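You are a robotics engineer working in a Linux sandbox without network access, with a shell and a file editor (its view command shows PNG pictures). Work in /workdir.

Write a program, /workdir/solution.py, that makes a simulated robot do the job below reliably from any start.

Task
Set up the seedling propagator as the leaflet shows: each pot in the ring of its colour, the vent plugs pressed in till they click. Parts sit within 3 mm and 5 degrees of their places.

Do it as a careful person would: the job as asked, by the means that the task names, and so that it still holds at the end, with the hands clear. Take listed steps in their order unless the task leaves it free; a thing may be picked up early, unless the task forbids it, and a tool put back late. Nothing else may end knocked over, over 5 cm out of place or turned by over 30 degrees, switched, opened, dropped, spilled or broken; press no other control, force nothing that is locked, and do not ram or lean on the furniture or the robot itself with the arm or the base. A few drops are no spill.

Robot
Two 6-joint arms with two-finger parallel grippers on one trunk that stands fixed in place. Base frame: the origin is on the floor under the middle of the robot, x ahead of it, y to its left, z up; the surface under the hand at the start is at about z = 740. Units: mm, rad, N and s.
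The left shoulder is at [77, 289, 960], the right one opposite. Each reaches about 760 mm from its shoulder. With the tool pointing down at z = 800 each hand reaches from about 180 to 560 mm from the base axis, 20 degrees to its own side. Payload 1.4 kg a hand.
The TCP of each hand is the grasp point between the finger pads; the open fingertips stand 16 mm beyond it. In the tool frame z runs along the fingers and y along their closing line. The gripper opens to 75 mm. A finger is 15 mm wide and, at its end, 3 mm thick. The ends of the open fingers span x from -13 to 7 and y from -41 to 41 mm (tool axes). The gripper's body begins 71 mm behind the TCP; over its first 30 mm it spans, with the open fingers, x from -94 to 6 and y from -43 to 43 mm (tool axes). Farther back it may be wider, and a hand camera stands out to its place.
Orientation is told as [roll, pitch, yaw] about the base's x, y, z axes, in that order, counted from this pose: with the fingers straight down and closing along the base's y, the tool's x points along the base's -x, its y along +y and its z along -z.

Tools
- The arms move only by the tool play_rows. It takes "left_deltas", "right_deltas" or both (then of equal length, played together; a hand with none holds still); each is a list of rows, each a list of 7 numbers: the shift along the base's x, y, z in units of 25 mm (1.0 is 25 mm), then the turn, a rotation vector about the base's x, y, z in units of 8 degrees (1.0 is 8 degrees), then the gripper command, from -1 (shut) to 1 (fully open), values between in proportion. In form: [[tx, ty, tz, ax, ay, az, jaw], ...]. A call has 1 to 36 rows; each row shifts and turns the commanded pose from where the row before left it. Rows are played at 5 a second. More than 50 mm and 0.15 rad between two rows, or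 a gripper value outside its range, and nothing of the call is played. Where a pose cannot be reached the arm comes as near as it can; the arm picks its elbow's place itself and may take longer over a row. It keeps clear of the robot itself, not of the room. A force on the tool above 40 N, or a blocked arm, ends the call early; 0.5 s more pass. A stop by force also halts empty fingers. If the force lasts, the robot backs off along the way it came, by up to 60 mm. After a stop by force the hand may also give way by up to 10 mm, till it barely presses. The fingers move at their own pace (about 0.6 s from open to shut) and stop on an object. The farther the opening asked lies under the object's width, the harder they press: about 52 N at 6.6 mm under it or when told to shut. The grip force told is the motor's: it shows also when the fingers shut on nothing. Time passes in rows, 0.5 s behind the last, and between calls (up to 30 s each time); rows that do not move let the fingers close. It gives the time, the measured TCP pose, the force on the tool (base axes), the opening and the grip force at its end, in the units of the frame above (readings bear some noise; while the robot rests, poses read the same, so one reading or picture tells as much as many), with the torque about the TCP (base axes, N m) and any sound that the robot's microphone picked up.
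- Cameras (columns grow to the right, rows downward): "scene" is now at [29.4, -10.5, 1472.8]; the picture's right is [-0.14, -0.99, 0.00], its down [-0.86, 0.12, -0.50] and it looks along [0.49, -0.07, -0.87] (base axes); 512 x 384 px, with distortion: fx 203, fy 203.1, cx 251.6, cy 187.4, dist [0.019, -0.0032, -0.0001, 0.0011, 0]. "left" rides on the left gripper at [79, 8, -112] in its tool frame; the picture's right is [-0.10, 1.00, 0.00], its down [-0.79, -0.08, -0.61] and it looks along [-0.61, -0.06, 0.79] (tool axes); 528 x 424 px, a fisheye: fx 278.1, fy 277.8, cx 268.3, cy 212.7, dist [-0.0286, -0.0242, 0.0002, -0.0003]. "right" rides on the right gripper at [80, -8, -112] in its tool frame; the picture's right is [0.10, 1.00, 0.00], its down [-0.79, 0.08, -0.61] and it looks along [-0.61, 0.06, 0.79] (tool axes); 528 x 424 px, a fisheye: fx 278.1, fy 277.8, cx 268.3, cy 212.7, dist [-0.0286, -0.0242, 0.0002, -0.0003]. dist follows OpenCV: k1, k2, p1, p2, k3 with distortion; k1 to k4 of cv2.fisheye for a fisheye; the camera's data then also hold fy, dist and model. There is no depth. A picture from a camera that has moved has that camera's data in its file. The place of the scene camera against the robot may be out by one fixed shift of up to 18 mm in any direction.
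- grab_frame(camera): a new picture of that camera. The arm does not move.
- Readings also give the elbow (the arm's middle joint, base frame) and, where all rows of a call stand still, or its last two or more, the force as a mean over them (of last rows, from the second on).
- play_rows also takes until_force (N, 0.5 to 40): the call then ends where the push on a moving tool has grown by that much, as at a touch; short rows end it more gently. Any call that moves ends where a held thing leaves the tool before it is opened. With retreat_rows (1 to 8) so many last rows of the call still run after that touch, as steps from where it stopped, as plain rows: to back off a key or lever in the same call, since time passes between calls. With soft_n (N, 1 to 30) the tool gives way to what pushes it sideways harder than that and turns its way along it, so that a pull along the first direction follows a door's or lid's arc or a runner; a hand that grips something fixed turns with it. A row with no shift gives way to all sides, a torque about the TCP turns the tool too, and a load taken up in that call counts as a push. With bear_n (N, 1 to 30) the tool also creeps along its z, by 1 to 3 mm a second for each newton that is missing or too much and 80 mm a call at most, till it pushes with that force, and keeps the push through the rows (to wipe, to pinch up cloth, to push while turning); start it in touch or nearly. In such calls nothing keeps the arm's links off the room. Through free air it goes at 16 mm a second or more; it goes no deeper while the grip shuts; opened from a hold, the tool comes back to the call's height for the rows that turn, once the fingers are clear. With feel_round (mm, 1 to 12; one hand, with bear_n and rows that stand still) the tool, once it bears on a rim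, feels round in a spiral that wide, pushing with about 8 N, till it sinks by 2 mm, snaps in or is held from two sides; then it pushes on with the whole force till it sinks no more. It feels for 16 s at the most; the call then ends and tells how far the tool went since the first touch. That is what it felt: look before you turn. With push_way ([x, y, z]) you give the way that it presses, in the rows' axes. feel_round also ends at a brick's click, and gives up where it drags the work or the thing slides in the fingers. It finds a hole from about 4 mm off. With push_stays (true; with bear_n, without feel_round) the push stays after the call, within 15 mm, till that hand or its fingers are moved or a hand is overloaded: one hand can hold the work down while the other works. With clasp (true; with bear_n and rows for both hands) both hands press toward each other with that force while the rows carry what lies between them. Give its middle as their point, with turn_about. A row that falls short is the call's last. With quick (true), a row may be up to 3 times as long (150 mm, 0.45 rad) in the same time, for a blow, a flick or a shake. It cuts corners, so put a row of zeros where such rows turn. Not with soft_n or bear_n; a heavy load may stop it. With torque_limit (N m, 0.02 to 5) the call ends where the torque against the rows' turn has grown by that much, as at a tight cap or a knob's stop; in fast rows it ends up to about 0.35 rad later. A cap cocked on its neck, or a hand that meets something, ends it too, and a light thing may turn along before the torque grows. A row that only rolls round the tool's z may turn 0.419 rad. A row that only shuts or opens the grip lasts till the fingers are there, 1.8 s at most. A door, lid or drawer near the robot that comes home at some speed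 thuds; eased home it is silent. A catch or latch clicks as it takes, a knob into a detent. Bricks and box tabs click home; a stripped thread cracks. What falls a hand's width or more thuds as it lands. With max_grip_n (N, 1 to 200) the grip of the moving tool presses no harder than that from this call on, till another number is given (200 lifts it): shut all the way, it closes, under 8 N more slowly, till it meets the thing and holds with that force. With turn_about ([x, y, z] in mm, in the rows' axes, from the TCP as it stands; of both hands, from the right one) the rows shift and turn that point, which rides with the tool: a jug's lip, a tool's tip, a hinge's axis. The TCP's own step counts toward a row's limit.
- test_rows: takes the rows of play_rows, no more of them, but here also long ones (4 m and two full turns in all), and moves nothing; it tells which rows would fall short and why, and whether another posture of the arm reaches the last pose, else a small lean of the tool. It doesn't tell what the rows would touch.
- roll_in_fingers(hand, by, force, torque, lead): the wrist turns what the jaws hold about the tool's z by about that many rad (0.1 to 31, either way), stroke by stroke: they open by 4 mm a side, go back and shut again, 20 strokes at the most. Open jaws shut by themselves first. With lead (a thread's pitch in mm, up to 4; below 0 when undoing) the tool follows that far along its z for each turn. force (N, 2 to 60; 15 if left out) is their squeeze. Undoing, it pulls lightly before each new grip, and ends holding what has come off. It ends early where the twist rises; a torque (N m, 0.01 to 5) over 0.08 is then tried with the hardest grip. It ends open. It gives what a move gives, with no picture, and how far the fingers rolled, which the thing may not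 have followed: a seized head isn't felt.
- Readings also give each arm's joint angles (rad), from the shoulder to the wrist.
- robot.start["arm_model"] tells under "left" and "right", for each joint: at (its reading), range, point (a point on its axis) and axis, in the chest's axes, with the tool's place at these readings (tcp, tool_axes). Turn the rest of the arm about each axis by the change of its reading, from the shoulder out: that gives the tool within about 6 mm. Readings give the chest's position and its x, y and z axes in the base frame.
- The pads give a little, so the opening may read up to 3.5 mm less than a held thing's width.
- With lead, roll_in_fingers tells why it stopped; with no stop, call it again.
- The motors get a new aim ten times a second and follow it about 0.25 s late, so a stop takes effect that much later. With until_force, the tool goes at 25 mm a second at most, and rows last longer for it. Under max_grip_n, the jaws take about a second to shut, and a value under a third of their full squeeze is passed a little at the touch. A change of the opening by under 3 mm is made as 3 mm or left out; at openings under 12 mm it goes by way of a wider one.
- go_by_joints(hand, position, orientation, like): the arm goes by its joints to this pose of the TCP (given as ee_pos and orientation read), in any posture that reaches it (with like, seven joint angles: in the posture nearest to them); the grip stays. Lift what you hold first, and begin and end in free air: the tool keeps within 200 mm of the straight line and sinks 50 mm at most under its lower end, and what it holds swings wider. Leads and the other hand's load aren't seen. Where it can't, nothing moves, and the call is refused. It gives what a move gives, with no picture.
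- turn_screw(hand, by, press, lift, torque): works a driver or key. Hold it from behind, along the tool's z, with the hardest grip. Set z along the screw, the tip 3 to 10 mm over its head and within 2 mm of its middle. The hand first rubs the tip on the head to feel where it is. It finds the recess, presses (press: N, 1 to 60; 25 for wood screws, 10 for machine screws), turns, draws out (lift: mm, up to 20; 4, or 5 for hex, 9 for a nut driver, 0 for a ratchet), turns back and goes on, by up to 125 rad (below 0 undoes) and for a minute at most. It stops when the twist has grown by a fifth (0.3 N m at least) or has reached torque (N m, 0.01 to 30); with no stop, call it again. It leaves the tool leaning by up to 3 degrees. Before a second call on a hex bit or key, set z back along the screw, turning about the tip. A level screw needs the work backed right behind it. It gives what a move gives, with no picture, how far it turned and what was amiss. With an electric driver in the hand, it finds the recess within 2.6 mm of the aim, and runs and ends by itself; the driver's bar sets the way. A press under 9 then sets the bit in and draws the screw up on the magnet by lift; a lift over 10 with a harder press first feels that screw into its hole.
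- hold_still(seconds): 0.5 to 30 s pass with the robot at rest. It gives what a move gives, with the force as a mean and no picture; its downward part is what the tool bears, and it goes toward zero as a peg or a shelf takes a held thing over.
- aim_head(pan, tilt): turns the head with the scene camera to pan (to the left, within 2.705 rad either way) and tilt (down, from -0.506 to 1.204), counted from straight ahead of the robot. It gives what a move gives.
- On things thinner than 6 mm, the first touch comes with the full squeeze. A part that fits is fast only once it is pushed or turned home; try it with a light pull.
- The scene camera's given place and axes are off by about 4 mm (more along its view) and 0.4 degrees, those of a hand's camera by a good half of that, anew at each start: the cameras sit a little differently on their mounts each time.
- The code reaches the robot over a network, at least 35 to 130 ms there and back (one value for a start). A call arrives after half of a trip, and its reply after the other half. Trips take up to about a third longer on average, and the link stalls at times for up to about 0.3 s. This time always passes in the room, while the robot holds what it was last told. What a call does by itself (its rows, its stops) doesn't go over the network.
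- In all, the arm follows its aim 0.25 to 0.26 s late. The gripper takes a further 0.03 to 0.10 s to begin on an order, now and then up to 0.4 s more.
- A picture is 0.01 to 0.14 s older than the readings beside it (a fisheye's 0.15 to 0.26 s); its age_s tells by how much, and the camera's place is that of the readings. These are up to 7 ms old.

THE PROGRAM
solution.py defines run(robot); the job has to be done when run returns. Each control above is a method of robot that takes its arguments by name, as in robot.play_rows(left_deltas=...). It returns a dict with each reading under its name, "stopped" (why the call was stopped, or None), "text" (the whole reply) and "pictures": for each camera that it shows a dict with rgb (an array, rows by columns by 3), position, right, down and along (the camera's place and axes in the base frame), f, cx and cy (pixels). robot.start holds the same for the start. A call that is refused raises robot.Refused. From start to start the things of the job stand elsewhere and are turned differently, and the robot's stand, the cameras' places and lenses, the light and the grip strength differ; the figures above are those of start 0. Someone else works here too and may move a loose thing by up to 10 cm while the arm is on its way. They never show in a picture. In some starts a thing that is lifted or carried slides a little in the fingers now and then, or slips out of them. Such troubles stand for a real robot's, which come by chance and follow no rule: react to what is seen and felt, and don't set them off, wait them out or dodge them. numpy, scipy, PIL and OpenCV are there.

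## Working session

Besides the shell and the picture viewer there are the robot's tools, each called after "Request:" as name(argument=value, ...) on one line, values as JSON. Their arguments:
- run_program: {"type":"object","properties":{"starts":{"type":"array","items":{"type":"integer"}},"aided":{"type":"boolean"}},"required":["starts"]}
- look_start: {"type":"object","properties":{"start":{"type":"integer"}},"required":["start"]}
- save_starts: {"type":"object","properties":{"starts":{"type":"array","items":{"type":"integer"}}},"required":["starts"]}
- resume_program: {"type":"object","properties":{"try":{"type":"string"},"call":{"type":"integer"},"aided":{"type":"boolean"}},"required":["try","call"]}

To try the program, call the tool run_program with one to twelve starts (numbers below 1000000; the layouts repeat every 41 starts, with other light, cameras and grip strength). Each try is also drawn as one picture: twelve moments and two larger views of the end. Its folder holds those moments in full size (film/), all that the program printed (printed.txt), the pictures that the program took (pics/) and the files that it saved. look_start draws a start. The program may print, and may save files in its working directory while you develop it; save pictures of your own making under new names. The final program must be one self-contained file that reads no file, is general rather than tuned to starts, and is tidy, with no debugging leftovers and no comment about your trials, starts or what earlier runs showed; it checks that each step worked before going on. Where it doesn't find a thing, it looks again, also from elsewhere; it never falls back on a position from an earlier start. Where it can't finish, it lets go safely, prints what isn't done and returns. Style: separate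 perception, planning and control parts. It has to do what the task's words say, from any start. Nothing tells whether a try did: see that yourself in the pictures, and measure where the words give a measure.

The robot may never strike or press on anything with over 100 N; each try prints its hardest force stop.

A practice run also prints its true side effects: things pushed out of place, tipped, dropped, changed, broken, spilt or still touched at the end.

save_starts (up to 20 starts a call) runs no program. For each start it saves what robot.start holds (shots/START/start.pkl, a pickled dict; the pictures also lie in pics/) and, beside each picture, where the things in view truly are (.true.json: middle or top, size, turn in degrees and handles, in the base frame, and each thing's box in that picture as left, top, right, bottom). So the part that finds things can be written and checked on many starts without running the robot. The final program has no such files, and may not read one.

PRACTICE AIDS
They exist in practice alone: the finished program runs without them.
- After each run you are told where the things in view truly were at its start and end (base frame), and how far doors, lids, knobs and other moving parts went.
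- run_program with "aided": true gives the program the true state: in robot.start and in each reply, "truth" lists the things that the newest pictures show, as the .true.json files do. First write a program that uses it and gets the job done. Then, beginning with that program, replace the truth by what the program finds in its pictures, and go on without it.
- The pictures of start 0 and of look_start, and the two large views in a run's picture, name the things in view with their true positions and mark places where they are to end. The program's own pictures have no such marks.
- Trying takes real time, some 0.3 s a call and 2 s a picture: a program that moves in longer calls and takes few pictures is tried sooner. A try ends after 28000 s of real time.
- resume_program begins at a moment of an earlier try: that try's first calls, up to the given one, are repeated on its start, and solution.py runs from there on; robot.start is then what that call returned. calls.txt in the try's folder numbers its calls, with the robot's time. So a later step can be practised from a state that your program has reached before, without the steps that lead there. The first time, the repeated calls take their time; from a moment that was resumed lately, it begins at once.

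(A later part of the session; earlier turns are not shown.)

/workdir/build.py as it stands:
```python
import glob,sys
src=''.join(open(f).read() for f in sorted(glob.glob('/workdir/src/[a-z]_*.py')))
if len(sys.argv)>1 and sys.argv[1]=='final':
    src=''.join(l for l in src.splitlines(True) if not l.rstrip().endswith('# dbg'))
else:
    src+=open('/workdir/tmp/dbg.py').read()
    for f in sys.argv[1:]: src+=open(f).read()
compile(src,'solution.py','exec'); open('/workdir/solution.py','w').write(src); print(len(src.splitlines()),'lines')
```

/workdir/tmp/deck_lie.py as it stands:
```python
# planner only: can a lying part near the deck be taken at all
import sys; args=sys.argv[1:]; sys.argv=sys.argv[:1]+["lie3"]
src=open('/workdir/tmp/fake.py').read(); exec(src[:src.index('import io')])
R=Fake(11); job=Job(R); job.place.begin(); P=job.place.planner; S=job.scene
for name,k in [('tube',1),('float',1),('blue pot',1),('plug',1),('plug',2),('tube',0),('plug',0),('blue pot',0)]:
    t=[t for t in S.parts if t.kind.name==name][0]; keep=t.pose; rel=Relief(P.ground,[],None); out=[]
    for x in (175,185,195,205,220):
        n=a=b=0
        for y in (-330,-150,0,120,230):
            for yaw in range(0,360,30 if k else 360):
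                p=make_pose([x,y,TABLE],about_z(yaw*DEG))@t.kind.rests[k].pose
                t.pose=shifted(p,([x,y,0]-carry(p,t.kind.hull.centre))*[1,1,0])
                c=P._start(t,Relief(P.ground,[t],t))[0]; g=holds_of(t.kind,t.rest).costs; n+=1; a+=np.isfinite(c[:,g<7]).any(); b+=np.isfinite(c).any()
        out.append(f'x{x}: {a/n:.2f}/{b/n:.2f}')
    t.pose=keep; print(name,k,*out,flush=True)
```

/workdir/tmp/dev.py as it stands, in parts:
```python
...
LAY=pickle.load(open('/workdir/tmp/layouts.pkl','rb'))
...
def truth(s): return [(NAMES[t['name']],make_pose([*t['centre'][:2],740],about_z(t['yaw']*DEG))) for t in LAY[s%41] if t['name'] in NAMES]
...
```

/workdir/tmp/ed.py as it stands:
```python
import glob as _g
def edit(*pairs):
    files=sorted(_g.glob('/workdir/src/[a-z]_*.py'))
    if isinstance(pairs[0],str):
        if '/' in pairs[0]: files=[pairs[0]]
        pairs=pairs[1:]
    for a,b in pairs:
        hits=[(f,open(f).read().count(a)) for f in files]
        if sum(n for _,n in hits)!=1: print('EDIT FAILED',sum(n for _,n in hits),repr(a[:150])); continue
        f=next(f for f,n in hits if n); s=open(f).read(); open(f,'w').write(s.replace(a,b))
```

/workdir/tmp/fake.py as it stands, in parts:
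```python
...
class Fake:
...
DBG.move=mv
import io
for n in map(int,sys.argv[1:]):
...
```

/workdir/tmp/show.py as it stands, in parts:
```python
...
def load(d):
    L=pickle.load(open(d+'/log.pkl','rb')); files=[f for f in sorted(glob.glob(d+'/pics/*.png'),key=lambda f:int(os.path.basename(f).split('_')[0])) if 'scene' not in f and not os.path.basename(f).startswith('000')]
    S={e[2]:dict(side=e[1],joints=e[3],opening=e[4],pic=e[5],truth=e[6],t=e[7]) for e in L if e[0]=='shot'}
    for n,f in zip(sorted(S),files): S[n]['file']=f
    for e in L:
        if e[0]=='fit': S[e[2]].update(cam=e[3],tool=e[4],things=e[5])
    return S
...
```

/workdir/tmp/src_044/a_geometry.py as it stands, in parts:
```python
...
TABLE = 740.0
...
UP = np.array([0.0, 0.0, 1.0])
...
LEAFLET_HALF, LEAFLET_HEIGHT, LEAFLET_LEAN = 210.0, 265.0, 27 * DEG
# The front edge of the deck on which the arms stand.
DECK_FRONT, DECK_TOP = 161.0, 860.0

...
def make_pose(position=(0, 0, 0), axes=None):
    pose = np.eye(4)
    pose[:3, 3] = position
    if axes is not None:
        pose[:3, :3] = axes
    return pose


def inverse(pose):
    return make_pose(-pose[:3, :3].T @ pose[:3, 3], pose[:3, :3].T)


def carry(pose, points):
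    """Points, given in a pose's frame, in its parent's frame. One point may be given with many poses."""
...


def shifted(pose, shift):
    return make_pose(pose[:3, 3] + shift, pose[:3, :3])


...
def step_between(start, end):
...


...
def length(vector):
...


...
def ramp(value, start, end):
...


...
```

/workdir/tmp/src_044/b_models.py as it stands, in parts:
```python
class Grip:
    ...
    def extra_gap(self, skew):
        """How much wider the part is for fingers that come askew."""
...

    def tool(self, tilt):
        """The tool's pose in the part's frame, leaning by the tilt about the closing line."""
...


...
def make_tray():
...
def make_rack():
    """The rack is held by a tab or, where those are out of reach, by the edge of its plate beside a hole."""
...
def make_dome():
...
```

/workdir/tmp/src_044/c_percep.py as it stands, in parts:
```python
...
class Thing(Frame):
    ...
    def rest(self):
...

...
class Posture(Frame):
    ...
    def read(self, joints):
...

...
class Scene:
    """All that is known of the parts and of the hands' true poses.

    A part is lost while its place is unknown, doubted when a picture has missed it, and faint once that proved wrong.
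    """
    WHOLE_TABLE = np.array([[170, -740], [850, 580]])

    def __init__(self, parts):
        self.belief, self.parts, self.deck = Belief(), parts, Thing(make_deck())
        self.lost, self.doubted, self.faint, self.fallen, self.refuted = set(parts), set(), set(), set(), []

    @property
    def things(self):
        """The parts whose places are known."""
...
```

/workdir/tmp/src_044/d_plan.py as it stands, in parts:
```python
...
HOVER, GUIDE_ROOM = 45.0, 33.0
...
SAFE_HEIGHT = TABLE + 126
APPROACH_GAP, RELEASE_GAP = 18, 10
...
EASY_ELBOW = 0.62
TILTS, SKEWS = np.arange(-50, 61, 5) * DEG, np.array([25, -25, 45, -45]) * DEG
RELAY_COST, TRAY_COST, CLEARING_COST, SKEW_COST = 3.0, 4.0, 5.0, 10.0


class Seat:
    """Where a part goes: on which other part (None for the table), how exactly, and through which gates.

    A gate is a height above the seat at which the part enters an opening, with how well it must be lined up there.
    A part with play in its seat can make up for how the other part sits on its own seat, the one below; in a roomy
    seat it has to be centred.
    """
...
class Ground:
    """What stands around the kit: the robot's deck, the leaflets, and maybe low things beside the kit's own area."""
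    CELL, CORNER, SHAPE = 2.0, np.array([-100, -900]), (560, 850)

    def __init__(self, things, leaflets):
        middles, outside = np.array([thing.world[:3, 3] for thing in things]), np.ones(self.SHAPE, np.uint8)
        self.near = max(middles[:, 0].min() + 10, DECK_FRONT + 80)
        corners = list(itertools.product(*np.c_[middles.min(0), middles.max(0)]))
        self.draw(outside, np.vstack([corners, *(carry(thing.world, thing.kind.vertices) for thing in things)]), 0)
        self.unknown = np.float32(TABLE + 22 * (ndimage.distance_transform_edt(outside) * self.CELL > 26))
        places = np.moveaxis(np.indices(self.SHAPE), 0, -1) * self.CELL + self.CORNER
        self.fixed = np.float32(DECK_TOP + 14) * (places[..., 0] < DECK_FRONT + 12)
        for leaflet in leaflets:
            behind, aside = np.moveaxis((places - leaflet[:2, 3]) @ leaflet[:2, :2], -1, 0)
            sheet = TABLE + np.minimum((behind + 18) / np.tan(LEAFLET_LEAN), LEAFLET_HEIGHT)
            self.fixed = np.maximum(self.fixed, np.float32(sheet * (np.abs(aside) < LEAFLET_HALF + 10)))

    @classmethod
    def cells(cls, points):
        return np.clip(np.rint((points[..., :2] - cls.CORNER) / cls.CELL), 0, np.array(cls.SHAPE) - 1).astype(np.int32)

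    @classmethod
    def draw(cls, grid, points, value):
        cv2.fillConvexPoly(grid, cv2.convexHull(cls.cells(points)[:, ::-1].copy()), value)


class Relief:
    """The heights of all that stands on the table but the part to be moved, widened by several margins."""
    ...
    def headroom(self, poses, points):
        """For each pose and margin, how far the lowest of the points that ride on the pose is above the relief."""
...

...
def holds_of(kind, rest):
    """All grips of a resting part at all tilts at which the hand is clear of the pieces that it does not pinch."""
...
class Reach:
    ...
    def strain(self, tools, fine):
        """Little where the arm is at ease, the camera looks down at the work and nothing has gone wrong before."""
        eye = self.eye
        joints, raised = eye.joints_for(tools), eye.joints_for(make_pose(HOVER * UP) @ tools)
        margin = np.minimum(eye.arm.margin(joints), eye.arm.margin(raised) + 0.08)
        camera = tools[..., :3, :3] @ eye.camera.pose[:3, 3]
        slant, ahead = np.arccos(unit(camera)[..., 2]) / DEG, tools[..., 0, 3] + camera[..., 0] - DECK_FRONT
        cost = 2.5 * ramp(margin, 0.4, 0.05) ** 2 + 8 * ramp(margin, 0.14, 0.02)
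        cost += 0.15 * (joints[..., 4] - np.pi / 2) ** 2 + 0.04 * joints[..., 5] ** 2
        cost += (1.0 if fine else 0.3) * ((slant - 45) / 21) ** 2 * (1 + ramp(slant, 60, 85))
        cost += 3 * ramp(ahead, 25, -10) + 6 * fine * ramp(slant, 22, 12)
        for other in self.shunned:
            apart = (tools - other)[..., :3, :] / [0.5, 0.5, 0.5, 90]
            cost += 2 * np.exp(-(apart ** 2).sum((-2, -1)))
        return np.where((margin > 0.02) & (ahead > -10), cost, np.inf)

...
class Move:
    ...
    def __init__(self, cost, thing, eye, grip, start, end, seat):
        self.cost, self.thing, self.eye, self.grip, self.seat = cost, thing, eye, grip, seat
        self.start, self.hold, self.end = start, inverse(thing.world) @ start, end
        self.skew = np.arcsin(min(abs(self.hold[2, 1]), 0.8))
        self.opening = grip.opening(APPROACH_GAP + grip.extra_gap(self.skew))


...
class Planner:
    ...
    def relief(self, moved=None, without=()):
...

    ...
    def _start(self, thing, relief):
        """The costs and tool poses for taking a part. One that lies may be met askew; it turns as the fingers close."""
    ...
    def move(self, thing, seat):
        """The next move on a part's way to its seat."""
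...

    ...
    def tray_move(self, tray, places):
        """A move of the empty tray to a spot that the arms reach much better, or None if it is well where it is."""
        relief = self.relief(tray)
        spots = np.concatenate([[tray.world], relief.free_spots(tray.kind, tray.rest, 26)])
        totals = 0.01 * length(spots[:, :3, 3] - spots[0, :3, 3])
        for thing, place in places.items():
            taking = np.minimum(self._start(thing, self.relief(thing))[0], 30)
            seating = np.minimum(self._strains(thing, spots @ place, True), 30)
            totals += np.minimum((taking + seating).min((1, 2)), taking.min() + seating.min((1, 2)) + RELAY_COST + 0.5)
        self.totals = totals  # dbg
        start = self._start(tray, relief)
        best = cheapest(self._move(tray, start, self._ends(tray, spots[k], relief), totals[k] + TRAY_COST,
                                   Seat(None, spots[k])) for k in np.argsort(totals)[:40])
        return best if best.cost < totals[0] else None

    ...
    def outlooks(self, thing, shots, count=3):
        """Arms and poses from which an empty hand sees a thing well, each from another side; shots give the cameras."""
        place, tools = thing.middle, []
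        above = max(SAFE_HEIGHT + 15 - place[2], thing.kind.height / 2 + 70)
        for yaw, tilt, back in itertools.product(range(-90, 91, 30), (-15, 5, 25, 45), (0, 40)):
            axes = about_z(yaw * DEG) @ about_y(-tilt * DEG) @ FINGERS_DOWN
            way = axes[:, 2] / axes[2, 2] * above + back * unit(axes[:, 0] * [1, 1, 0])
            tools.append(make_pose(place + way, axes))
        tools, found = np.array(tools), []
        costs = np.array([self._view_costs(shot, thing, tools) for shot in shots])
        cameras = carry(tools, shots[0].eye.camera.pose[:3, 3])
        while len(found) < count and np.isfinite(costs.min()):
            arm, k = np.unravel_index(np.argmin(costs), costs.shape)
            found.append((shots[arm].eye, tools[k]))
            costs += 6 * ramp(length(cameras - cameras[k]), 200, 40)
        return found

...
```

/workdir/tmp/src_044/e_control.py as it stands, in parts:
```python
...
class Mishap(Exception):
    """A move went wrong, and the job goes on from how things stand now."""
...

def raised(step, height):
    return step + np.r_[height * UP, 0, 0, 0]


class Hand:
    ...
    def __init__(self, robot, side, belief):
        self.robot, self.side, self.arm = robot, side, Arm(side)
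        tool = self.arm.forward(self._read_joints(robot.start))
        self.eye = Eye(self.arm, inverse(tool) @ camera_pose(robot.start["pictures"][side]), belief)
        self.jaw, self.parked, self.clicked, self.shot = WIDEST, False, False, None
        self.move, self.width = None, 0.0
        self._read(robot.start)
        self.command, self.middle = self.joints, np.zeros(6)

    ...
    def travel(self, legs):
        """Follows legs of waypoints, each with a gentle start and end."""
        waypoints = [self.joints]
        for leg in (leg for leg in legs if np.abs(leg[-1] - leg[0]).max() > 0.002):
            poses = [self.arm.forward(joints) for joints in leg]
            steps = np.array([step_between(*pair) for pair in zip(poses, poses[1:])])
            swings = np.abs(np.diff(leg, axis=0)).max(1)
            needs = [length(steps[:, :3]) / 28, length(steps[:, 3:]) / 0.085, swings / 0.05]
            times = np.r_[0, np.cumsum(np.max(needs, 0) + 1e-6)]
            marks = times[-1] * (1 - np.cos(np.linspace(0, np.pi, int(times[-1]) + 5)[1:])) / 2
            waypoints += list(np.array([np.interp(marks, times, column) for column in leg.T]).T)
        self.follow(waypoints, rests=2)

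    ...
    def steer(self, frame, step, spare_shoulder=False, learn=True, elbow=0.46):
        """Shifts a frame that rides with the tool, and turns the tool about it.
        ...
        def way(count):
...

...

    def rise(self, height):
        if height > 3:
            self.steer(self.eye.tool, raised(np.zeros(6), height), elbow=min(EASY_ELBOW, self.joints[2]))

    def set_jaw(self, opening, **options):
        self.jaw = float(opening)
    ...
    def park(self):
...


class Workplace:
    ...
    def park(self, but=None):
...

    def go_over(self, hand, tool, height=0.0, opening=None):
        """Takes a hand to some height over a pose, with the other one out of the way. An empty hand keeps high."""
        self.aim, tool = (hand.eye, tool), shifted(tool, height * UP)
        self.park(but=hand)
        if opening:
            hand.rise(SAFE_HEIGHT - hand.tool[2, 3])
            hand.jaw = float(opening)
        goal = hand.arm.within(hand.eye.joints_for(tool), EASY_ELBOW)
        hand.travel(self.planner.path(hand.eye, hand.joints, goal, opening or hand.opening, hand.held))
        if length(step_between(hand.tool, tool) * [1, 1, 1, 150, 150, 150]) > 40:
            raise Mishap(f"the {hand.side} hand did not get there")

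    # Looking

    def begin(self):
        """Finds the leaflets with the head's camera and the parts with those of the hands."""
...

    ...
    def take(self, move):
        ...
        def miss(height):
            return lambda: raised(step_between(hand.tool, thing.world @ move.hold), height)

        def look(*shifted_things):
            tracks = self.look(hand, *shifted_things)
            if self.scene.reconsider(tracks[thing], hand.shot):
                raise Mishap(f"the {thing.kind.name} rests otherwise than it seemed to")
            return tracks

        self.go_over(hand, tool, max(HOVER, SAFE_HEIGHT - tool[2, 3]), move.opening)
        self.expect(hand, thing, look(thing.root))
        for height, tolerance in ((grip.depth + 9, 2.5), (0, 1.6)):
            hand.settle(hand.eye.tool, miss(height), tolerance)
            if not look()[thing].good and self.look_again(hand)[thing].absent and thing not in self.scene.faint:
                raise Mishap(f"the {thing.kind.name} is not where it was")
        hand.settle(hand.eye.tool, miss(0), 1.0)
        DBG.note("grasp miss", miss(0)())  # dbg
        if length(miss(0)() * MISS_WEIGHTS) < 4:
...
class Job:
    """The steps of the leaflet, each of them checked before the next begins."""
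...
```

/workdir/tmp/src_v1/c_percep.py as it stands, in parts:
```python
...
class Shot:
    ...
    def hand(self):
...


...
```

View /workdir/tmp/m.png

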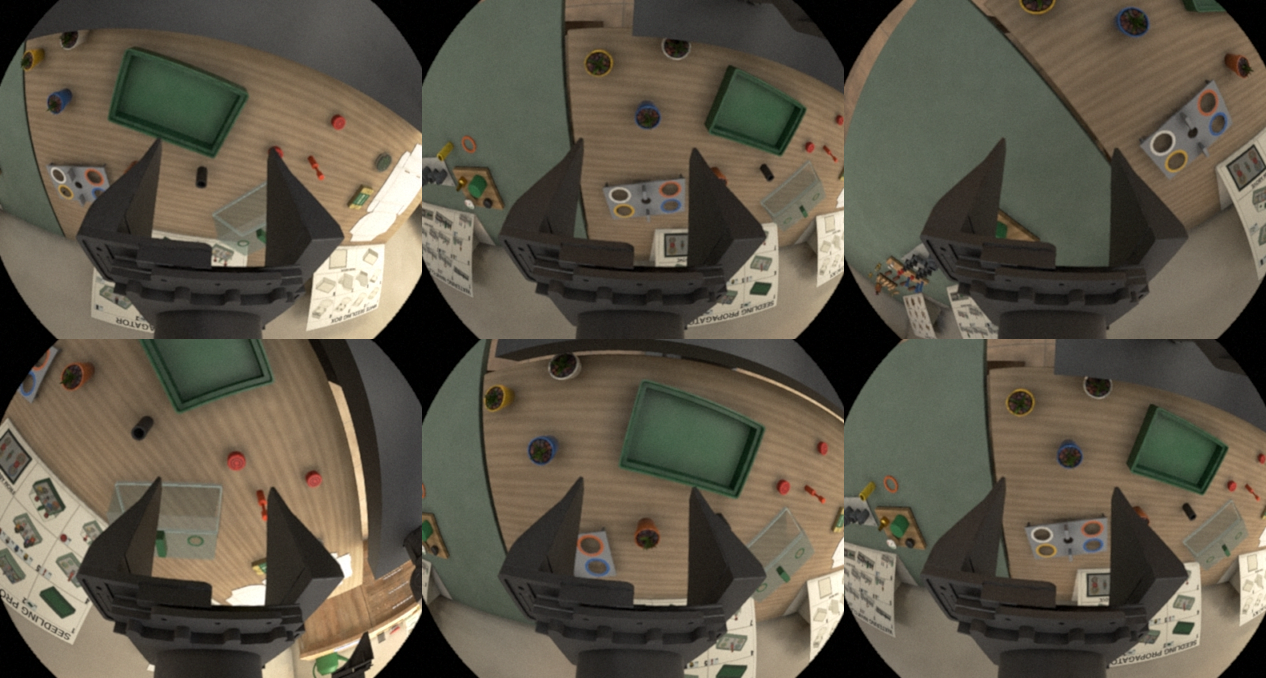

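```bash
cd /workdir; export OMP_NUM_THREADS=1 OPENBLAS_NUM_THREADS=1; grep -n "DECK\|\.fixed\|\.rise(\|crowding\|headroom\|best_tools\|_ends(" src/*.py; python - <<'EOF'
exec(open('/workdir/tmp/dev.py').read())
K={'tray':make_tray(),'rack':make_rack(),'dome':make_dome()}
for s in range(30):
    print(s,*[f"{n} {carry(p,K[n].vertices)[:,0].min():.0f}" for n,p in truth(s) if n in K],end=' | ')
print(type(LAY), LAY[3][0])
EOF
```

```text
src/a_geometry.py:30:DECK_FRONT, DECK_TOP = 161.0, 860.0
src/b_models.py:187:    return Kind("deck", [box((-100, DECK_FRONT), (-455, 455), (DECK_TOP - 20, DECK_TOP))])
src/d_plan.py:71:        self.near = max(middles[:, 0].min() + 10, DECK_FRONT + 80)
src/d_plan.py:76:        self.fixed = np.float32(DECK_TOP + 14) * (places[..., 0] < DECK_FRONT + 12)
src/d_plan.py:80:            self.fixed = np.maximum(self.fixed, np.float32(sheet * (np.abs(aside) < LEAFLET_HALF + 10)))
src/d_plan.py:104:        self.layers = np.stack([cv2.dilate(np.maximum(heights, ground.fixed), np.uint8(disk)) for disk in disks], -1)
src/d_plan.py:106:    def headroom(self, poses, points):
src/d_plan.py:112:    def crowding(self, poses, points):
src/d_plan.py:113:        return np.where(self.headroom(poses, points) < 1.0, self.COSTS, 0).sum(-1)
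src/d_plan.py:122:        poses = poses[self.headroom(poses, rest.sole(0)[::5])[:, 2] > -1]
src/d_plan.py:123:        return poses[self.headroom(poses, rest.sole(room - self.MARGINS[2]))[:, 2] > -1]
src/d_plan.py:159:        slant, ahead = np.arccos(unit(camera)[..., 2]) / DEG, tools[..., 0, 3] + camera[..., 0] - DECK_FRONT
src/d_plan.py:185:    def best_tools(self, holds, pose, relief, gap, fine, leeway=0.0):
src/d_plan.py:190:            cost[able] += relief.crowding(make_pose(leeway * UP) @ tool[able], points)
src/d_plan.py:223:    def _ends(self, thing, pose, relief, gap=APPROACH_GAP, fine=False):
src/d_plan.py:226:        found = [reach.best_tools(holds, pose, relief, gap, fine) for reach in self.reaches.values()]
src/d_plan.py:231:        costs, tools = self._ends(thing, thing.world, relief)
src/d_plan.py:236:            other_costs, other_tools = self._ends(thing, pose, relief, APPROACH_GAP + grip.extra_gap(skew))
src/d_plan.py:261:            end = self._ends(thing, spots[k], relief)
src/d_plan.py:272:        end = self._ends(thing, seat.world, relief, RELEASE_GAP, True)
src/d_plan.py:287:            onward = np.min([self._ends(thing, spot, relief)[0] for spot in easiest], 0) + RELAY_COST
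src/d_plan.py:348:        best = cheapest(self._move(tray, start, self._ends(tray, spots[k], relief), totals[k] + TRAY_COST,
src/d_plan.py:358:        costs, tools = self.reaches[move.eye].best_tools(self._hold_now(move), seat.world, self.relief(move.thing),
src/d_plan.py:383:        costs += self.relief(held).crowding(make_pose(-15 * UP) @ tools, self._riding_points(shot.opening, held))
src/d_plan.py:427:            room = relief.headroom(np.array([eye.tool_at(joints) for joints in across]), points)[:, -1].min()
src/e_control.py:223:            self.rise(920 - self.tool[2, 3])
src/e_control.py:247:            hand.rise(SAFE_HEIGHT - hand.tool[2, 3])
src/e_control.py:385:        hand.rise(20)
src/e_control.py:454:                hand.rise(seat.hover - left)
src/e_control.py:461:                hand.rise(gates[0][0] + 3 - left)
src/e_control.py:496:        hand.rise(grip.depth + 14)
0 tray 461 rack 381 dome 532 | 1 tray 459 rack 544 dome 532 | 2 tray 400 rack 568 dome 395 | 3 tray 288 rack 390 dome 376 | 4 tray 273 rack 455 dome 255 | 5 tray 532 rack 606 dome 597 | 6 tray 412 rack 534 dome 528 | 7 tray 389 rack 412 dome 412 | 8 tray 479 rack 599 dome 608 | 9 tray 390 rack 600 dome 465 | 10 tray 409 rack 387 dome 327 | 11 tray 277 rack 448 dome 300 | 12 tray 318 rack 334 dome 383 | 13 tray 349 rack 623 dome 519 | 14 tray 466 rack 677 dome 463 | 15 tray 512 rack 578 dome 444 | 16 tray 335 rack 483 dome 507 | 17 tray 528 rack 403 dome 383 | 18 tray 223 rack 446 dome 545 | 19 tray 333 rack 381 dome 347 | 20 tray 441 rack 510 dome 417 | 21 tray 326 rack 496 dome 412 | 22 tray 334 rack 561 dome 479 | 23 tray 278 rack 527 dome 484 | 24 tray 229 rack 461 dome 389 | 25 tray 341 rack 577 dome 454 | 26 tray 479 rack 639 dome 595 | 27 tray 275 rack 530 dome 499 | 28 tray 319 rack 450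 dome 340 | 29 tray 335 rack 404 dome 415 | <class 'dict'> {'name': 'green water tray', 'centre': [369.0, 18.0, 757.0], 'size': [202.0, 132.0, 34.0], 'yaw': 99.0, 'tilt': 0, 'foot_top_z': [740.0, 774.0], 'box': [88, 106, 235, 219]}
```

```bash
cd /workdir; export OMP_NUM_THREADS=1 OPENBLAS_NUM_THREADS=1; cp tmp/f0.txt tmp/f0_044.txt; cp tmp/f1.txt tmp/f1_044.txt; cat tmp/fakeall.sh; cat > tmp/e.py <<'EOF'
exec(open('tmp/ed.py').read())
edit(
('''# The front edge of the deck on which the arms stand.
DECK_FRONT, DECK_TOP = 161.0, 860.0''','''# The front edge of the deck on which the arms stand. It overhangs the table.
DECK_FRONT, DECK_BOTTOM, DECK_TOP = 161.0, 840.0, 860.0'''),
('(DECK_TOP - 20, DECK_TOP))])','(DECK_BOTTOM, DECK_TOP))])'),
('WHOLE_TABLE = np.array([[170, -740], [850, 580]])','WHOLE_TABLE = np.array([[146, -740], [850, 580]])'),
('''RELAY_COST, TRAY_COST, CLEARING_COST, SKEW_COST = 3.0, 4.0, 5.0, 10.0

''','''RELAY_COST, TRAY_COST, CLEARING_COST, SKEW_COST = 3.0, 4.0, 5.0, 10.0
ASLANT = np.array([1.0, 0.0, 1.0])


def way_off(thing):
    """The way to and from a part, for each mm of height: straight up, or aslant if it is near the deck's edge."""
    return ASLANT if carry(thing.world, thing.kind.vertices)[:, 0].min() < DECK_FRONT + 20 else UP

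'''),
('''"""What stands around the kit: the robot's deck, the leaflets, and maybe low things beside the kit's own area."""''',
 '''"""What stands around the kit: the leaflets, and maybe low things beside the kit's own area."""'''),
('''        self.fixed = np.float32(DECK_TOP + 14) * (places[..., 0] < DECK_FRONT + 12)
''','''        self.fixed = np.zeros(self.SHAPE, np.float32)
'''),
('''    def headroom(self, poses, points):
        """For each pose and margin, how far the lowest of the points that ride on the pose is above the relief."""
        world = points @ np.swapaxes(poses[..., :3, :3], -1, -2) + poses[..., None, :3, 3]
        cells = self.ground.cells(world)
        return (world[..., 2:] - self.layers[cells[..., 0], cells[..., 1]]).min(-2)

    def crowding(self, poses, points):
        return np.where(self.headroom(poses, points) < 1.0, self.COSTS, 0).sum(-1)
''','''    def headroom(self, poses, points, way=UP):
        """For each pose and margin, how far the lowest of the points that ride on the pose is above the relief.

        The deck counts for a point that would meet it on the given way up.
        """
        world = points @ np.swapaxes(poses[..., :3, :3], -1, -2) + poses[..., None, :3, 3]
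        cells = self.ground.cells(world)
        heights = self.layers[cells[..., 0], cells[..., 1]]
        ahead = world[..., :1] + way[0] * np.maximum(DECK_BOTTOM - 14 - world[..., 2:], 0) - DECK_FRONT
        heights[ahead - 11 < self.MARGINS] = DECK_TOP + 14
        return (world[..., 2:] - heights).min(-2)

    def crowding(self, poses, points, way=UP):
        """What it costs that the points come near the relief, at each pose and on the way up from it."""
        heights = [0] if way is UP else [0, 15, 30, 50]
        room = np.min([self.headroom(make_pose(height * way) @ poses, points, way) for height in heights], 0)
        return np.where(room < 1.0, self.COSTS, 0).sum(-1)
'''),
('def best_tools(self, holds, pose, relief, gap, fine, leeway=0.0):','def best_tools(self, holds, pose, relief, gap, fine, leeway=0.0, way=UP):'),
('relief.crowding(make_pose(leeway * UP) @ tool[able], points)','relief.crowding(make_pose(leeway * UP) @ tool[able], points, way)'),
('def _ends(self, thing, pose, relief, gap=APPROACH_GAP, fine=False):','def _ends(self, thing, pose, relief, gap=APPROACH_GAP, fine=False, way=UP):'),
('reach.best_tools(holds, pose, relief, gap, fine) for','reach.best_tools(holds, pose, relief, gap, fine, way=way) for'),
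('''        costs, tools = self._ends(thing, thing.world, relief)
        grip = thing.rest.grips[0]
''','''        grip, way = thing.rest.grips[0], way_off(thing)
        costs, tools = self._ends(thing, thing.world, relief, way=way)
'''),
('self._ends(thing, pose, relief, APPROACH_GAP + grip.extra_gap(skew))','self._ends(thing, pose, relief, APPROACH_GAP + grip.extra_gap(skew), way=way)'),
('''        self.start, self.hold, self.end = start, inverse(thing.world) @ start, end
''','''        self.start, self.hold, self.end, self.way = start, inverse(thing.world) @ start, end, way_off(thing)
'''),
('''        totals = 0.01 * length(spots[:, :3, 3] - spots[0, :3, 3])
''','''        totals = 0.01 * length(spots[:, :3, 3] - spots[0, :3, 3])
        totals[0] += 30 * (way_off(tray) is ASLANT)
'''),
('(-15, 5, 25, 45), (0, 40))','(-35, -15, 5, 25, 45), (0, 40))'),
('''        self.move, self.width = None, 0.0
''','''        self.move, self.width, self.way = None, 0.0, UP
'''),
('''        waypoints = [self.joints]
        for leg in''','''        waypoints, self.way = [self.joints], UP
        for leg in'''),
('''    def rise(self, height):
        if height > 3:
            self.steer(self.eye.tool, raised(np.zeros(6), height), elbow=min(EASY_ELBOW, self.joints[2]))
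''','''    def rise(self, height):
        """Goes up along the way by which the hand came down."""
        if height > 3:
            self.steer(self.eye.tool, raised(np.zeros(6), height, self.way), elbow=min(EASY_ELBOW, self.joints[2]))
'''),
('''def raised(step, height):
    return step + np.r_[height * UP, 0, 0, 0]''','''def raised(step, height, way=UP):
    return step + np.r_[height * way, 0, 0, 0]'''),
('''    def go_over(self, hand, tool, height=0.0, opening=None):
        """Takes a hand to some height over a pose, with the other one out of the way. An empty hand keeps high."""
        self.aim, tool = (hand.eye, tool), shifted(tool, height * UP)
        self.park(but=hand)
        if opening:
            hand.rise(SAFE_HEIGHT - hand.tool[2, 3])
            hand.jaw = float(opening)
''','''    def go_over(self, hand, tool, height=0.0, opening=None, way=UP):
        """Takes a hand to some height over a pose, with the other one out of the way. An empty hand keeps high."""
        self.aim, tool = (hand.eye, tool), shifted(tool, height * way)
        self.park(but=hand)
        if opening or hand.way is ASLANT:
            hand.rise(SAFE_HEIGHT - hand.tool[2, 3])
        hand.jaw = float(opening or hand.jaw)
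'''),
('''        if length(step_between(hand.tool, tool) * [1, 1, 1, 150, 150, 150]) > 40:
            raise Mishap(f"the {hand.side} hand did not get there")
''','''        if length(step_between(hand.tool, tool) * [1, 1, 1, 150, 150, 150]) > 40:
            raise Mishap(f"the {hand.side} hand did not get there")
        hand.way = way
'''),
('raised(step_between(hand.tool, thing.world @ move.hold), height)','raised(step_between(hand.tool, thing.world @ move.hold), height, move.way)'),
('max(HOVER, SAFE_HEIGHT - tool[2, 3]), move.opening)','max(HOVER, SAFE_HEIGHT - tool[2, 3]), move.opening, move.way)'),
)
EOF
python tmp/e.py; python build.py; awk 'length>120' src/*.py | grep -v "# dbg"; python - <<'EOF'
import pickle,json,glob
L=pickle.load(open('/workdir/tmp/layouts.pkl','rb'))
import re
def add(n,text):
    L[n]=[dict(name=m[0].strip(),centre=[float(v) for v in m[1].split(',')],yaw=float(m[2])) for m in re.findall(r'([a-z ]+) middle \[(.*?)\], turned (-?[\d.]+) degrees',text)]
add(34,"green water tray middle [283.0, -178.0, 757.0], turned 78.0 degrees; grey pot rack middle [515.0, -388.0, 762.0], turned -79.0 degrees; clear dome middle [502.0, 46.0, 790.0], turned -36.0 degrees; orange seedling pot middle [442.0, -239.0, 774.0], turned 42.0 degrees; white seedling pot middle [178.0, -368.0, 773.0], turned 58.0 degrees; blue seedling pot middle [301.0, -402.0, 774.0], turned 19.0 degrees; yellow seedling pot middle [211.0, -481.0, 773.0], turned 47.0 degrees; black gauge tube middle [422.0, -106.0, 762.0], turned -118.0 degrees; orange float middle [342.0, 105.0, 773.0], turned 92.0 degrees; red vent plug middle [344.0, 20.0, 750.0], turned -157.0 degrees; red vent plug middle [244.0, 118.0, 750.0], turned -33.0 degrees")
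print(len(L[34])); pickle.dump(L,open('/workdir/tmp/layouts.pkl','wb'))
EOF
python tmp/fake.py 34 29; cat /tmp/fk34/dbg.txt | grep MOVE | head -14
```

```text
export OMP_NUM_THREADS=1 OPENBLAS_NUM_THREADS=1; cd /workdir
python tmp/fake.py $(seq 0 2 28) > tmp/f0.txt 2>&1 &
python tmp/fake.py $(seq 1 2 29) > tmp/f1.txt 2>&1; wait
cat tmp/f0.txt tmp/f1.txt | sort -n | sed -E 's/ [a-z]{2}:[lr][0-9]+\/-?[0-9]+\([012]\.[0-9]\)( |$)/ /g; s/ [a-z]{2}:[lr][0-9]+\/-?[0-9]+\([012]\.[0-9]\)( |$)/ /g; s/ [a-z]{2}:[lr][0-9]+\/-?[0-9]+\([012]\.[0-9]\)( |$)/ /g; s/calls.*cpu//' | cut -c1-400
2364 lines
11
34 sim 542 calls 243 pics 115 cpu 21 ra:r7/10(0.2) tu:r22/5(0.3) fl:r12/10(0.0) or:r42/5(0.3) ye:r42/-10(3.7) bl:r42/10(0.2) wh:r42/-50(6.3)> wh:r42/-5(1.7) do:l47/25(0.8) pl:r28/10(0.0) pl:r28/10(0.2)
29 sim 473 calls 221 pics 107 cpu 19 ra:r7/10(0.0) tu:r22/10(0.2) fl:r12/10(0.0) or:r42/-10(5.0) ye:r42/15(0.1) wh:r42/10(0.2) bl:r42/10(0.2) do:r47/35(2.8) pl:r28/10(0.0) pl:r28/15(0.1)
  53.8 MOVE rack right w 7 tilt 10 cost 0.22 from [ 515. -388.  740.] to [ 283. -178.  744.] skew 0 cpu 7
  98.0 MOVE tube right w 22 tilt 5 cost 0.28 from [ 422. -106.  740.] to [ 282. -178.  744.] skew 0 cpu 8
 134.2 MOVE float right w 12 tilt 10 cost 0.0 from [342. 105. 740.] to [ 282. -178.  748.] skew 0 cpu 8
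 179.4 MOVE orange pot right w 42 tilt 5 cost 0.34 from [ 442. -239.  740.] to [ 267. -117.  744.] skew 0 cpu 10
 213.6 MOVE yellow pot right w 42 tilt -10 cost 3.67 from [ 211. -481.  740.] to [ 296. -238.  744.] skew 0 cpu 12
 258.0 MOVE blue pot right w 42 tilt 10 cost 0.21 from [ 301. -402.  740.] to [ 320. -129.  744.] skew 0 cpu 14
 296.6 MOVE white pot right w 42 tilt -50 cost 6.33 from [ 178. -368.  740.] to [ 241. -358.  740.] skew 0 cpu 15
 332.2 MOVE white pot right w 42 tilt -5 cost 1.73 from [ 241. -358.  740.] to [ 244. -227.  744.] skew 0 cpu 16
 388.2 MOVE dome left w 47 tilt 25 cost 0.76 from [502.  46. 740.] to [ 283. -178.  766.] skew 0 cpu 17
 434.4 MOVE plug right w 28 tilt 10 cost 0.0 from [344.  20. 740.] to [ 272. -231.  838.] skew 0 cpu 19
 480.6 MOVE plug right w 28 tilt 10 cost 0.21 from [244. 118. 740.] to [ 295. -123.  838.] skew 0 cpu 20
  54.0 MOVE rack right w 7 tilt 10 cost 0.04 from [ 509. -485.  740.] to [ 454. -189.  744.] skew 0 cpu 29
  96.4 MOVE tube right w 22 tilt 10 cost 0.22 from [ 303. -146.  740.] to [ 453. -190.  744.] skew 0 cpu 30
 130.6 MOVE float right w 12 tilt 10 cost 0.0 from [336. -49. 740.] to [ 453. -190.  748.] skew 0 cpu 30
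```

```bash
cd /workdir; export OMP_NUM_THREADS=1 OPENBLAS_NUM_THREADS=1; cat > tmp/e.py <<'EOF'
exec(open('tmp/ed.py').read())
edit(
('''        cost += 3 * ramp(ahead, 25, -10) + 6 * fine * ramp(slant, 22, 12)
''','''        cost += 3 * ramp(ahead, 25, -10) + 6 * fine * ramp(slant, 22, 12)
        cost += 1.5 * ramp(carry(tools, HEEL)[..., 2], TABLE + 20, TABLE)
'''),
('''ASLANT = np.array([1.0, 0.0, 1.0])
''','''ASLANT = np.array([1.0, 0.0, 1.0])
# The corner of the gripper's body that comes near the table when the fingers lean back.
HEEL = np.array([-97, 0, -55])
'''))
EOF
python tmp/e.py; python build.py; python tmp/fake.py 34; python tmp/smoke.py 028_start6 30 2 | tail -2; sed -i 's/for x in (175,185,195,205,220)/for x in (160,170,180,190,205)/' tmp/deck_lie.py; python tmp/deck_lie.py
```

```text
2367 lines
34 sim 539 calls 243 pics 115 cpu 21 ra:r7/10(0.2) tu:r22/5(0.3) fl:r12/10(0.0) or:r42/5(0.3) ye:r42/-10(3.7) bl:r42/10(0.2) wh:r42/-40(7.0)> wh:r42/-5(1.7) do:l47/25(0.8) pl:r28/10(0.0) pl:r28/10(0.2)
 132.4   #30 m2 rack 466/0.90 e[ 0.4 -4.4  0.6]y-0.4t0.1/0

tube 1 x160: 0.72/0.80 x170: 0.80/0.97 x180: 0.83/0.98 x190: 1.00/1.00 x205: 1.00/1.00
Still running in the background as job /tmp/bash_jobs.1000/f09b09db515b (pid 16497).
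```

```bash
cat /tmp/bash_jobs.1000/f09b09db515b/stdout; ps aux --sort=-%cpu | head -5
```

```text
2367 lines
34 sim 539 calls 243 pics 115 cpu 21 ra:r7/10(0.2) tu:r22/5(0.3) fl:r12/10(0.0) or:r42/5(0.3) ye:r42/-10(3.7) bl:r42/10(0.2) wh:r42/-40(7.0)> wh:r42/-5(1.7) do:l47/25(0.8) pl:r28/10(0.0) pl:r28/10(0.2)
 132.4   #30 m2 rack 466/0.90 e[ 0.4 -4.4  0.6]y-0.4t0.1/0

tube 1 x160: 0.72/0.80 x170: 0.80/0.97 x180: 0.83/0.98 x190: 1.00/1.00 x205: 1.00/1.00
USER       PID %CPU %MEM    VSZ   RSS TTY      STAT START   TIME COMMAND
root      4502  0.6  0.0      0     0 ?        I    05:53   5:20 [kdamond.0]
root         1  0.6  0.3  69824 15916 ?        S<Ll 02:39   6:17 /process_api --firecracker-init --addr 0.0.0.0:2024 --max-ws-buffer-size 32768 --block-local-connections --log-vsock-port 5002 --control-vsock-port 5001 --listen-vsock-port 2024 --tcp-readiness-only --auth-required
```

```bash
kill -- -$(cat /tmp/bash_jobs.1000/f09b09db515b/pid); cd /workdir; export OMP_NUM_THREADS=1 OPENBLAS_NUM_THREADS=1; cat > tmp/deck_up.py <<'EOF'
# planner only: can an upright part near the deck be taken
import sys; args=sys.argv[1:]; sys.argv=sys.argv[:1]+["lie3"]
src=open('/workdir/tmp/fake.py').read(); exec(src[:src.index('import io')])
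R=Fake(11); job=Job(R); job.place.begin(); P=job.place.planner; S=job.scene
for name in ['tube','float','plug','blue pot']:
    t=[t for t in S.parts if t.kind.name==name][0]; keep=t.pose
    for x in (155,165,175,185,195,205):
        out=[]; t0=time.time()
        for y in (-520,-400,-300,-200,0,120,300):
            t.pose=make_pose([x,y,TABLE]); c,T=P._start(t,Relief(P.ground,[t],t)); a,k=np.unravel_index(c.argmin(),c.shape)
            out.append(f'{c.min():4.1f}/{round(np.degrees(np.arcsin(-holds_of(t.kind,t.rest).tools[k][2,0])))}')
        print(name,x,way_off(t)[0],*out,round(time.time()-t0,1),flush=True)
    t.pose=keep
EOF
timeout 200 python tmp/deck_up.py
```

```text
tube 155 1.0  2.4/-40  2.4/-40  1.9/-50  1.3/-45  1.4/-45  1.3/-45  2.0/-45 0.6
tube 165 1.0  1.4/-40  1.3/-40  1.2/-45  1.2/-45  1.3/-45  1.2/-45  1.3/-40 0.5
tube 175 1.0  1.1/-40  1.0/-40  1.0/-40  1.0/-40  1.1/-40  1.1/-40  1.0/-40 0.7
tube 185 1.0  1.1/-40  1.0/-40  1.0/-40  1.0/-40  1.1/-40  1.1/-40  1.0/-40 0.7
tube 195 0.0  1.3/-30  1.2/-30  1.2/-30  1.2/-30  1.3/-30  1.2/-30  1.2/-30 0.4
tube 205 0.0  0.9/-25  0.8/-25  0.8/-25  0.8/-25  0.9/-25  0.8/-25  0.8/-25 0.6
float 155 1.0  inf/-50  inf/-50  inf/-50  inf/-50  inf/-50  inf/-50  inf/-50 0.9
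float 165 1.0  1.7/-45  1.5/-50  1.5/-50  1.5/-50  2.1/-45  1.7/-50  1.5/-50 0.7
float 175 1.0  0.9/-50  0.8/-50  0.9/-50  0.8/-50  0.9/-50  0.9/-50  0.9/-50 0.8
float 185 1.0  0.7/-50  0.7/-50  0.8/-50  0.7/-50  0.8/-50  0.7/-50  0.8/-50 0.8
float 195 0.0  1.3/-30  1.2/-45  1.1/-45  1.2/-45  1.3/-30  1.2/-30  1.1/-45 0.4
float 205 0.0  0.9/-25  0.8/-25  0.8/-25  0.8/-25  0.9/-25  0.8/-25  0.8/-25 0.3
plug 155 1.0  inf/-50  inf/-50  4.0/-40  3.3/-40  3.4/-40  3.3/-40  4.0/-40 0.5
plug 165 1.0  3.5/-30  3.5/-30  2.3/-40  2.3/-40  2.5/-40  2.3/-40  3.1/-40 0.6
plug 175 1.0  2.6/-30  2.6/-30  1.9/-35  1.9/-35  2.0/-35  1.9/-35  2.6/-30 0.7
plug 185 1.0  1.6/-30  1.6/-30  1.5/-35  1.6/-35  1.6/-30  1.5/-30  1.5/-30 0.7
plug 195 0.0  1.3/-30  1.2/-30  1.2/-30  1.2/-30  1.3/-30  1.2/-30  1.2/-30 0.3
plug 205 0.0  0.9/-25  0.9/-25  0.9/-25  0.9/-25  0.9/-25  0.9/-25  0.9/-25 0.4
blue pot 155 1.0  2.4/-40  2.4/-40  2.0/-50  1.3/-45  1.5/-45  1.4/-45  2.0/-45 0.6
blue pot 165 1.0  1.4/-40  1.3/-40  1.3/-40  1.3/-45  1.4/-40  1.3/-45  1.3/-40 0.7
blue pot 175 1.0  1.1/-40  1.0/-40  1.0/-40  1.0/-40  1.1/-40  1.1/-40  1.0/-40 0.6
blue pot 185 1.0  1.1/-40  1.0/-40  1.0/-40  1.0/-40  1.1/-40  1.1/-40  1.0/-40 0.7
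blue pot 195 1.0  1.1/-30  1.0/-30  1.0/-30  1.0/-30  1.1/-30  1.0/-30  1.0/-30 0.7
blue pot 205 0.0  0.9/-25  0.9/-25  0.9/-25  0.9/-25  0.9/-25  0.9/-25  0.9/-25 0.4
```

Request:
run_program(starts=[34,75], aided=true)

```text
start 34: the program ran to its end; ended at 1042 s after 528 calls; force stops 0; side effects: none; picture: runs/047_start34/film.png
truly, at the start (base frame, mm): green water tray middle [283.0, -178.0, 757.0], turned 78.0 degrees; grey pot rack middle [515.0, -388.0, 762.0], turned -79.0 degrees; clear dome middle [502.0, 46.0, 790.0], turned -36.0 degrees; orange seedling pot middle [442.0, -239.0, 774.0], turned 42.0 degrees; white seedling pot middle [178.0, -368.0, 773.0], turned 58.0 degrees; blue seedling pot middle [301.0, -402.0, 774.0], turned 19.0 degrees; yellow seedling pot middle [211.0, -481.0, 773.0], turned 47.0 degrees; black gauge tube middle [422.0, -106.0, 762.0], turned -118.0 degrees; orange float middle [342.0, 105.0, 773.0], turned 92.0 degrees; red vent plug middle [344.0, 20.0, 750.0], turned -157.0 degrees; red vent plug middle [244.0, 118.0, 750.0], turned -33.0 degrees; sealed seedling dish middle [295.0, 320.0, 748.0], turned 90.0 degrees; moss brick middle [415.0, 320.0, 748.0], turned -2.0 degrees
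truly, at the end (base frame, mm): green water tray middle [283.0, -178.0, 757.0], turned 78.0 degrees; grey pot rack middle [283.0, -179.0, 766.0], turned -101.0 degrees; clear dome middle [283.0, -179.0, 816.0], turned -102.0 degrees; orange seedling pot middle [268.0, -117.0, 778.0], turned 0.0 degrees; white seedling pot middle [247.0, -227.0, 777.0], turned 47.0 degrees; blue seedling pot middle [322.0, -128.0, 778.0], turned 68.0 degrees; yellow seedling pot middle [299.0, -238.0, 777.0], turned 6.0 degrees; black gauge tube middle [283.0, -179.0, 766.0], turned -162.0 degrees; orange float middle [283.0, -179.0, 781.0], turned 52.0 degrees; red vent plug middle [294.0, -125.0, 848.0], turned -168.0 degrees; red vent plug middle [272.0, -233.0, 848.0], turned -89.0 degrees; white seedling box right front ear middle [267.0, 413.0, 741.0], turned to -0.0 degrees (shut 90.0, open 0.0); white seedling box inner wall middle [222.0, 520.0, 741.0], turned to 0.0 degrees (shut 90.0, open 0.0); white seedling box wall top middle [245.0, 520.0, 741.0], turned to -0.0 degrees (shut 90.0, open 0.0); white seedling box front wall middle [269.0, 520.0, 741.0], turned to -0.0 degrees (shut 90.0, open 0.0); sealed seedling dish middle [295.0, 320.0, 748.0], turned 90.0 degrees
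truly, parts that move: white seedling box right front ear turns from 90 (shut) to 0 (open) degrees: -0 at the start, -0 to -0 on the way, -0 at the end; white seedling box inner wall turns from 90 (shut) to 0 (open) degrees: 0 at the start, 0 to 0 on the way, 0 at the end; white seedling box wall top turns from 90 (shut) to 0 (open) degrees: -0 at the start, -0 to -0 on the way, -0 at the end; white seedling box front wall turns from 90 (shut) to 0 (open) degrees: -0 at the start, -0 to -0 on the way, -0 at the end; white seedling box right back ear turns from 90 (shut) to 0 (open) degrees: 0 at the start, 0 to 0 on the way, 0 at the end; white seedling box right side turns from 90 (shut) to 0 (open) degrees: 0 at the start, 0 to 0 on the way, 0 at the end; white seedling box right lid wing turns from 90 (shut) to 0 (open) degrees: 0 at the start, 0 to 0 on the way, 0 at the end; white seedling box back wall turns from 90 (shut) to 0 (open) degrees: -0 at the start, -0 to -0 on the way, -0 at the end
Trying again: the left arm was stopped (out of reach).
The propagator is set up.

start 75: the program ran to its end; ended at 1118 s after 625 calls; force stops 0; side effects: none; picture: runs/047_start75/film.png
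truly, at the start (base frame, mm): green water tray middle [283.0, -178.0, 757.0], turned 78.0 degrees; grey pot rack middle [515.0, -388.0, 762.0], turned -79.0 degrees; clear dome middle [502.0, 46.0, 790.0], turned -36.0 degrees; orange seedling pot middle [442.0, -239.0, 774.0], turned 42.0 degrees; white seedling pot middle [178.0, -368.0, 773.0], turned 58.0 degrees; blue seedling pot middle [301.0, -402.0, 774.0], turned 19.0 degrees; yellow seedling pot middle [211.0, -481.0, 773.0], turned 47.0 degrees; black gauge tube middle [422.0, -106.0, 762.0], turned -118.0 degrees; orange float middle [342.0, 105.0, 773.0], turned 92.0 degrees; red vent plug middle [344.0, 20.0, 750.0], turned -157.0 degrees; red vent plug middle [244.0, 118.0, 750.0], turned -33.0 degrees; sealed seedling dish middle [295.0, 320.0, 748.0], turned 90.0 degrees; moss brick middle [415.0, 320.0, 748.0], turned -2.0 degrees
truly, at the end (base frame, mm): green water tray middle [283.0, -178.0, 757.0], turned 78.0 degrees; grey pot rack middle [282.0, -179.0, 766.0], turned -102.0 degrees; clear dome middle [283.0, -179.0, 816.0], turned -102.0 degrees; orange seedling pot middle [269.0, -119.0, 778.0], turned 56.0 degrees; white seedling pot middle [244.0, -227.0, 777.0], turned -9.0 degrees; blue seedling pot middle [321.0, -128.0, 778.0], turned 83.0 degrees; yellow seedling pot middle [298.0, -238.0, 777.0], turned -24.0 degrees; black gauge tube middle [282.0, -178.0, 766.0], turned -161.0 degrees; orange float middle [282.0, -178.0, 781.0], turned 66.0 degrees; red vent plug middle [272.0, -233.0, 848.0], turned -168.0 degrees; red vent plug middle [294.0, -125.0, 848.0], turned -74.0 degrees; white seedling box right front ear middle [267.0, 413.0, 741.0], turned to -0.0 degrees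 (shut 90.0, open 0.0); white seedling box inner wall middle [222.0, 520.0, 741.0], turned to 0.0 degrees (shut 90.0, open 0.0); white seedling box wall top middle [245.0, 520.0, 741.0], turned to -0.0 degrees (shut 90.0, open 0.0); white seedling box front wall middle [269.0, 520.0, 741.0], turned to -0.0 degrees (shut 90.0, open 0.0); sealed seedling dish middle [295.0, 320.0, 748.0], turned 90.0 degrees
truly, parts that move: white seedling box right front ear turns from 90 (shut) to 0 (open) degrees: -0 at the start, -0 to -0 on the way, -0 at the end; white seedling box inner wall turns from 90 (shut) to 0 (open) degrees: 0 at the start, 0 to 0 on the way, 0 at the end; white seedling box wall top turns from 90 (shut) to 0 (open) degrees: -0 at the start, -0 to -0 on the way, -0 at the end; white seedling box front wall turns from 90 (shut) to 0 (open) degrees: -0 at the start, -0 to -0 on the way, -0 at the end; white seedling box right back ear turns from 90 (shut) to 0 (open) degrees: 0 at the start, 0 to 0 on the way, 0 at the end; white seedling box right side turns from 90 (shut) to 0 (open) degrees: 0 at the start, 0 to 0 on the way, 0 at the end; white seedling box right lid wing turns from 90 (shut) to 0 (open) degrees: 0 at the start, 0 to 0 on the way, 0 at the end; white seedling box back wall turns from 90 (shut) to 0 (open) degrees: -0 at the start, -0 to -0 on the way, -0 at the end
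Trying again: the orange pot is not where it was.
Trying again: the right arm was stopped (the held thing left the tool).
Trying again: the right arm was stopped (the held thing left the tool).
The propagator is set up.
```

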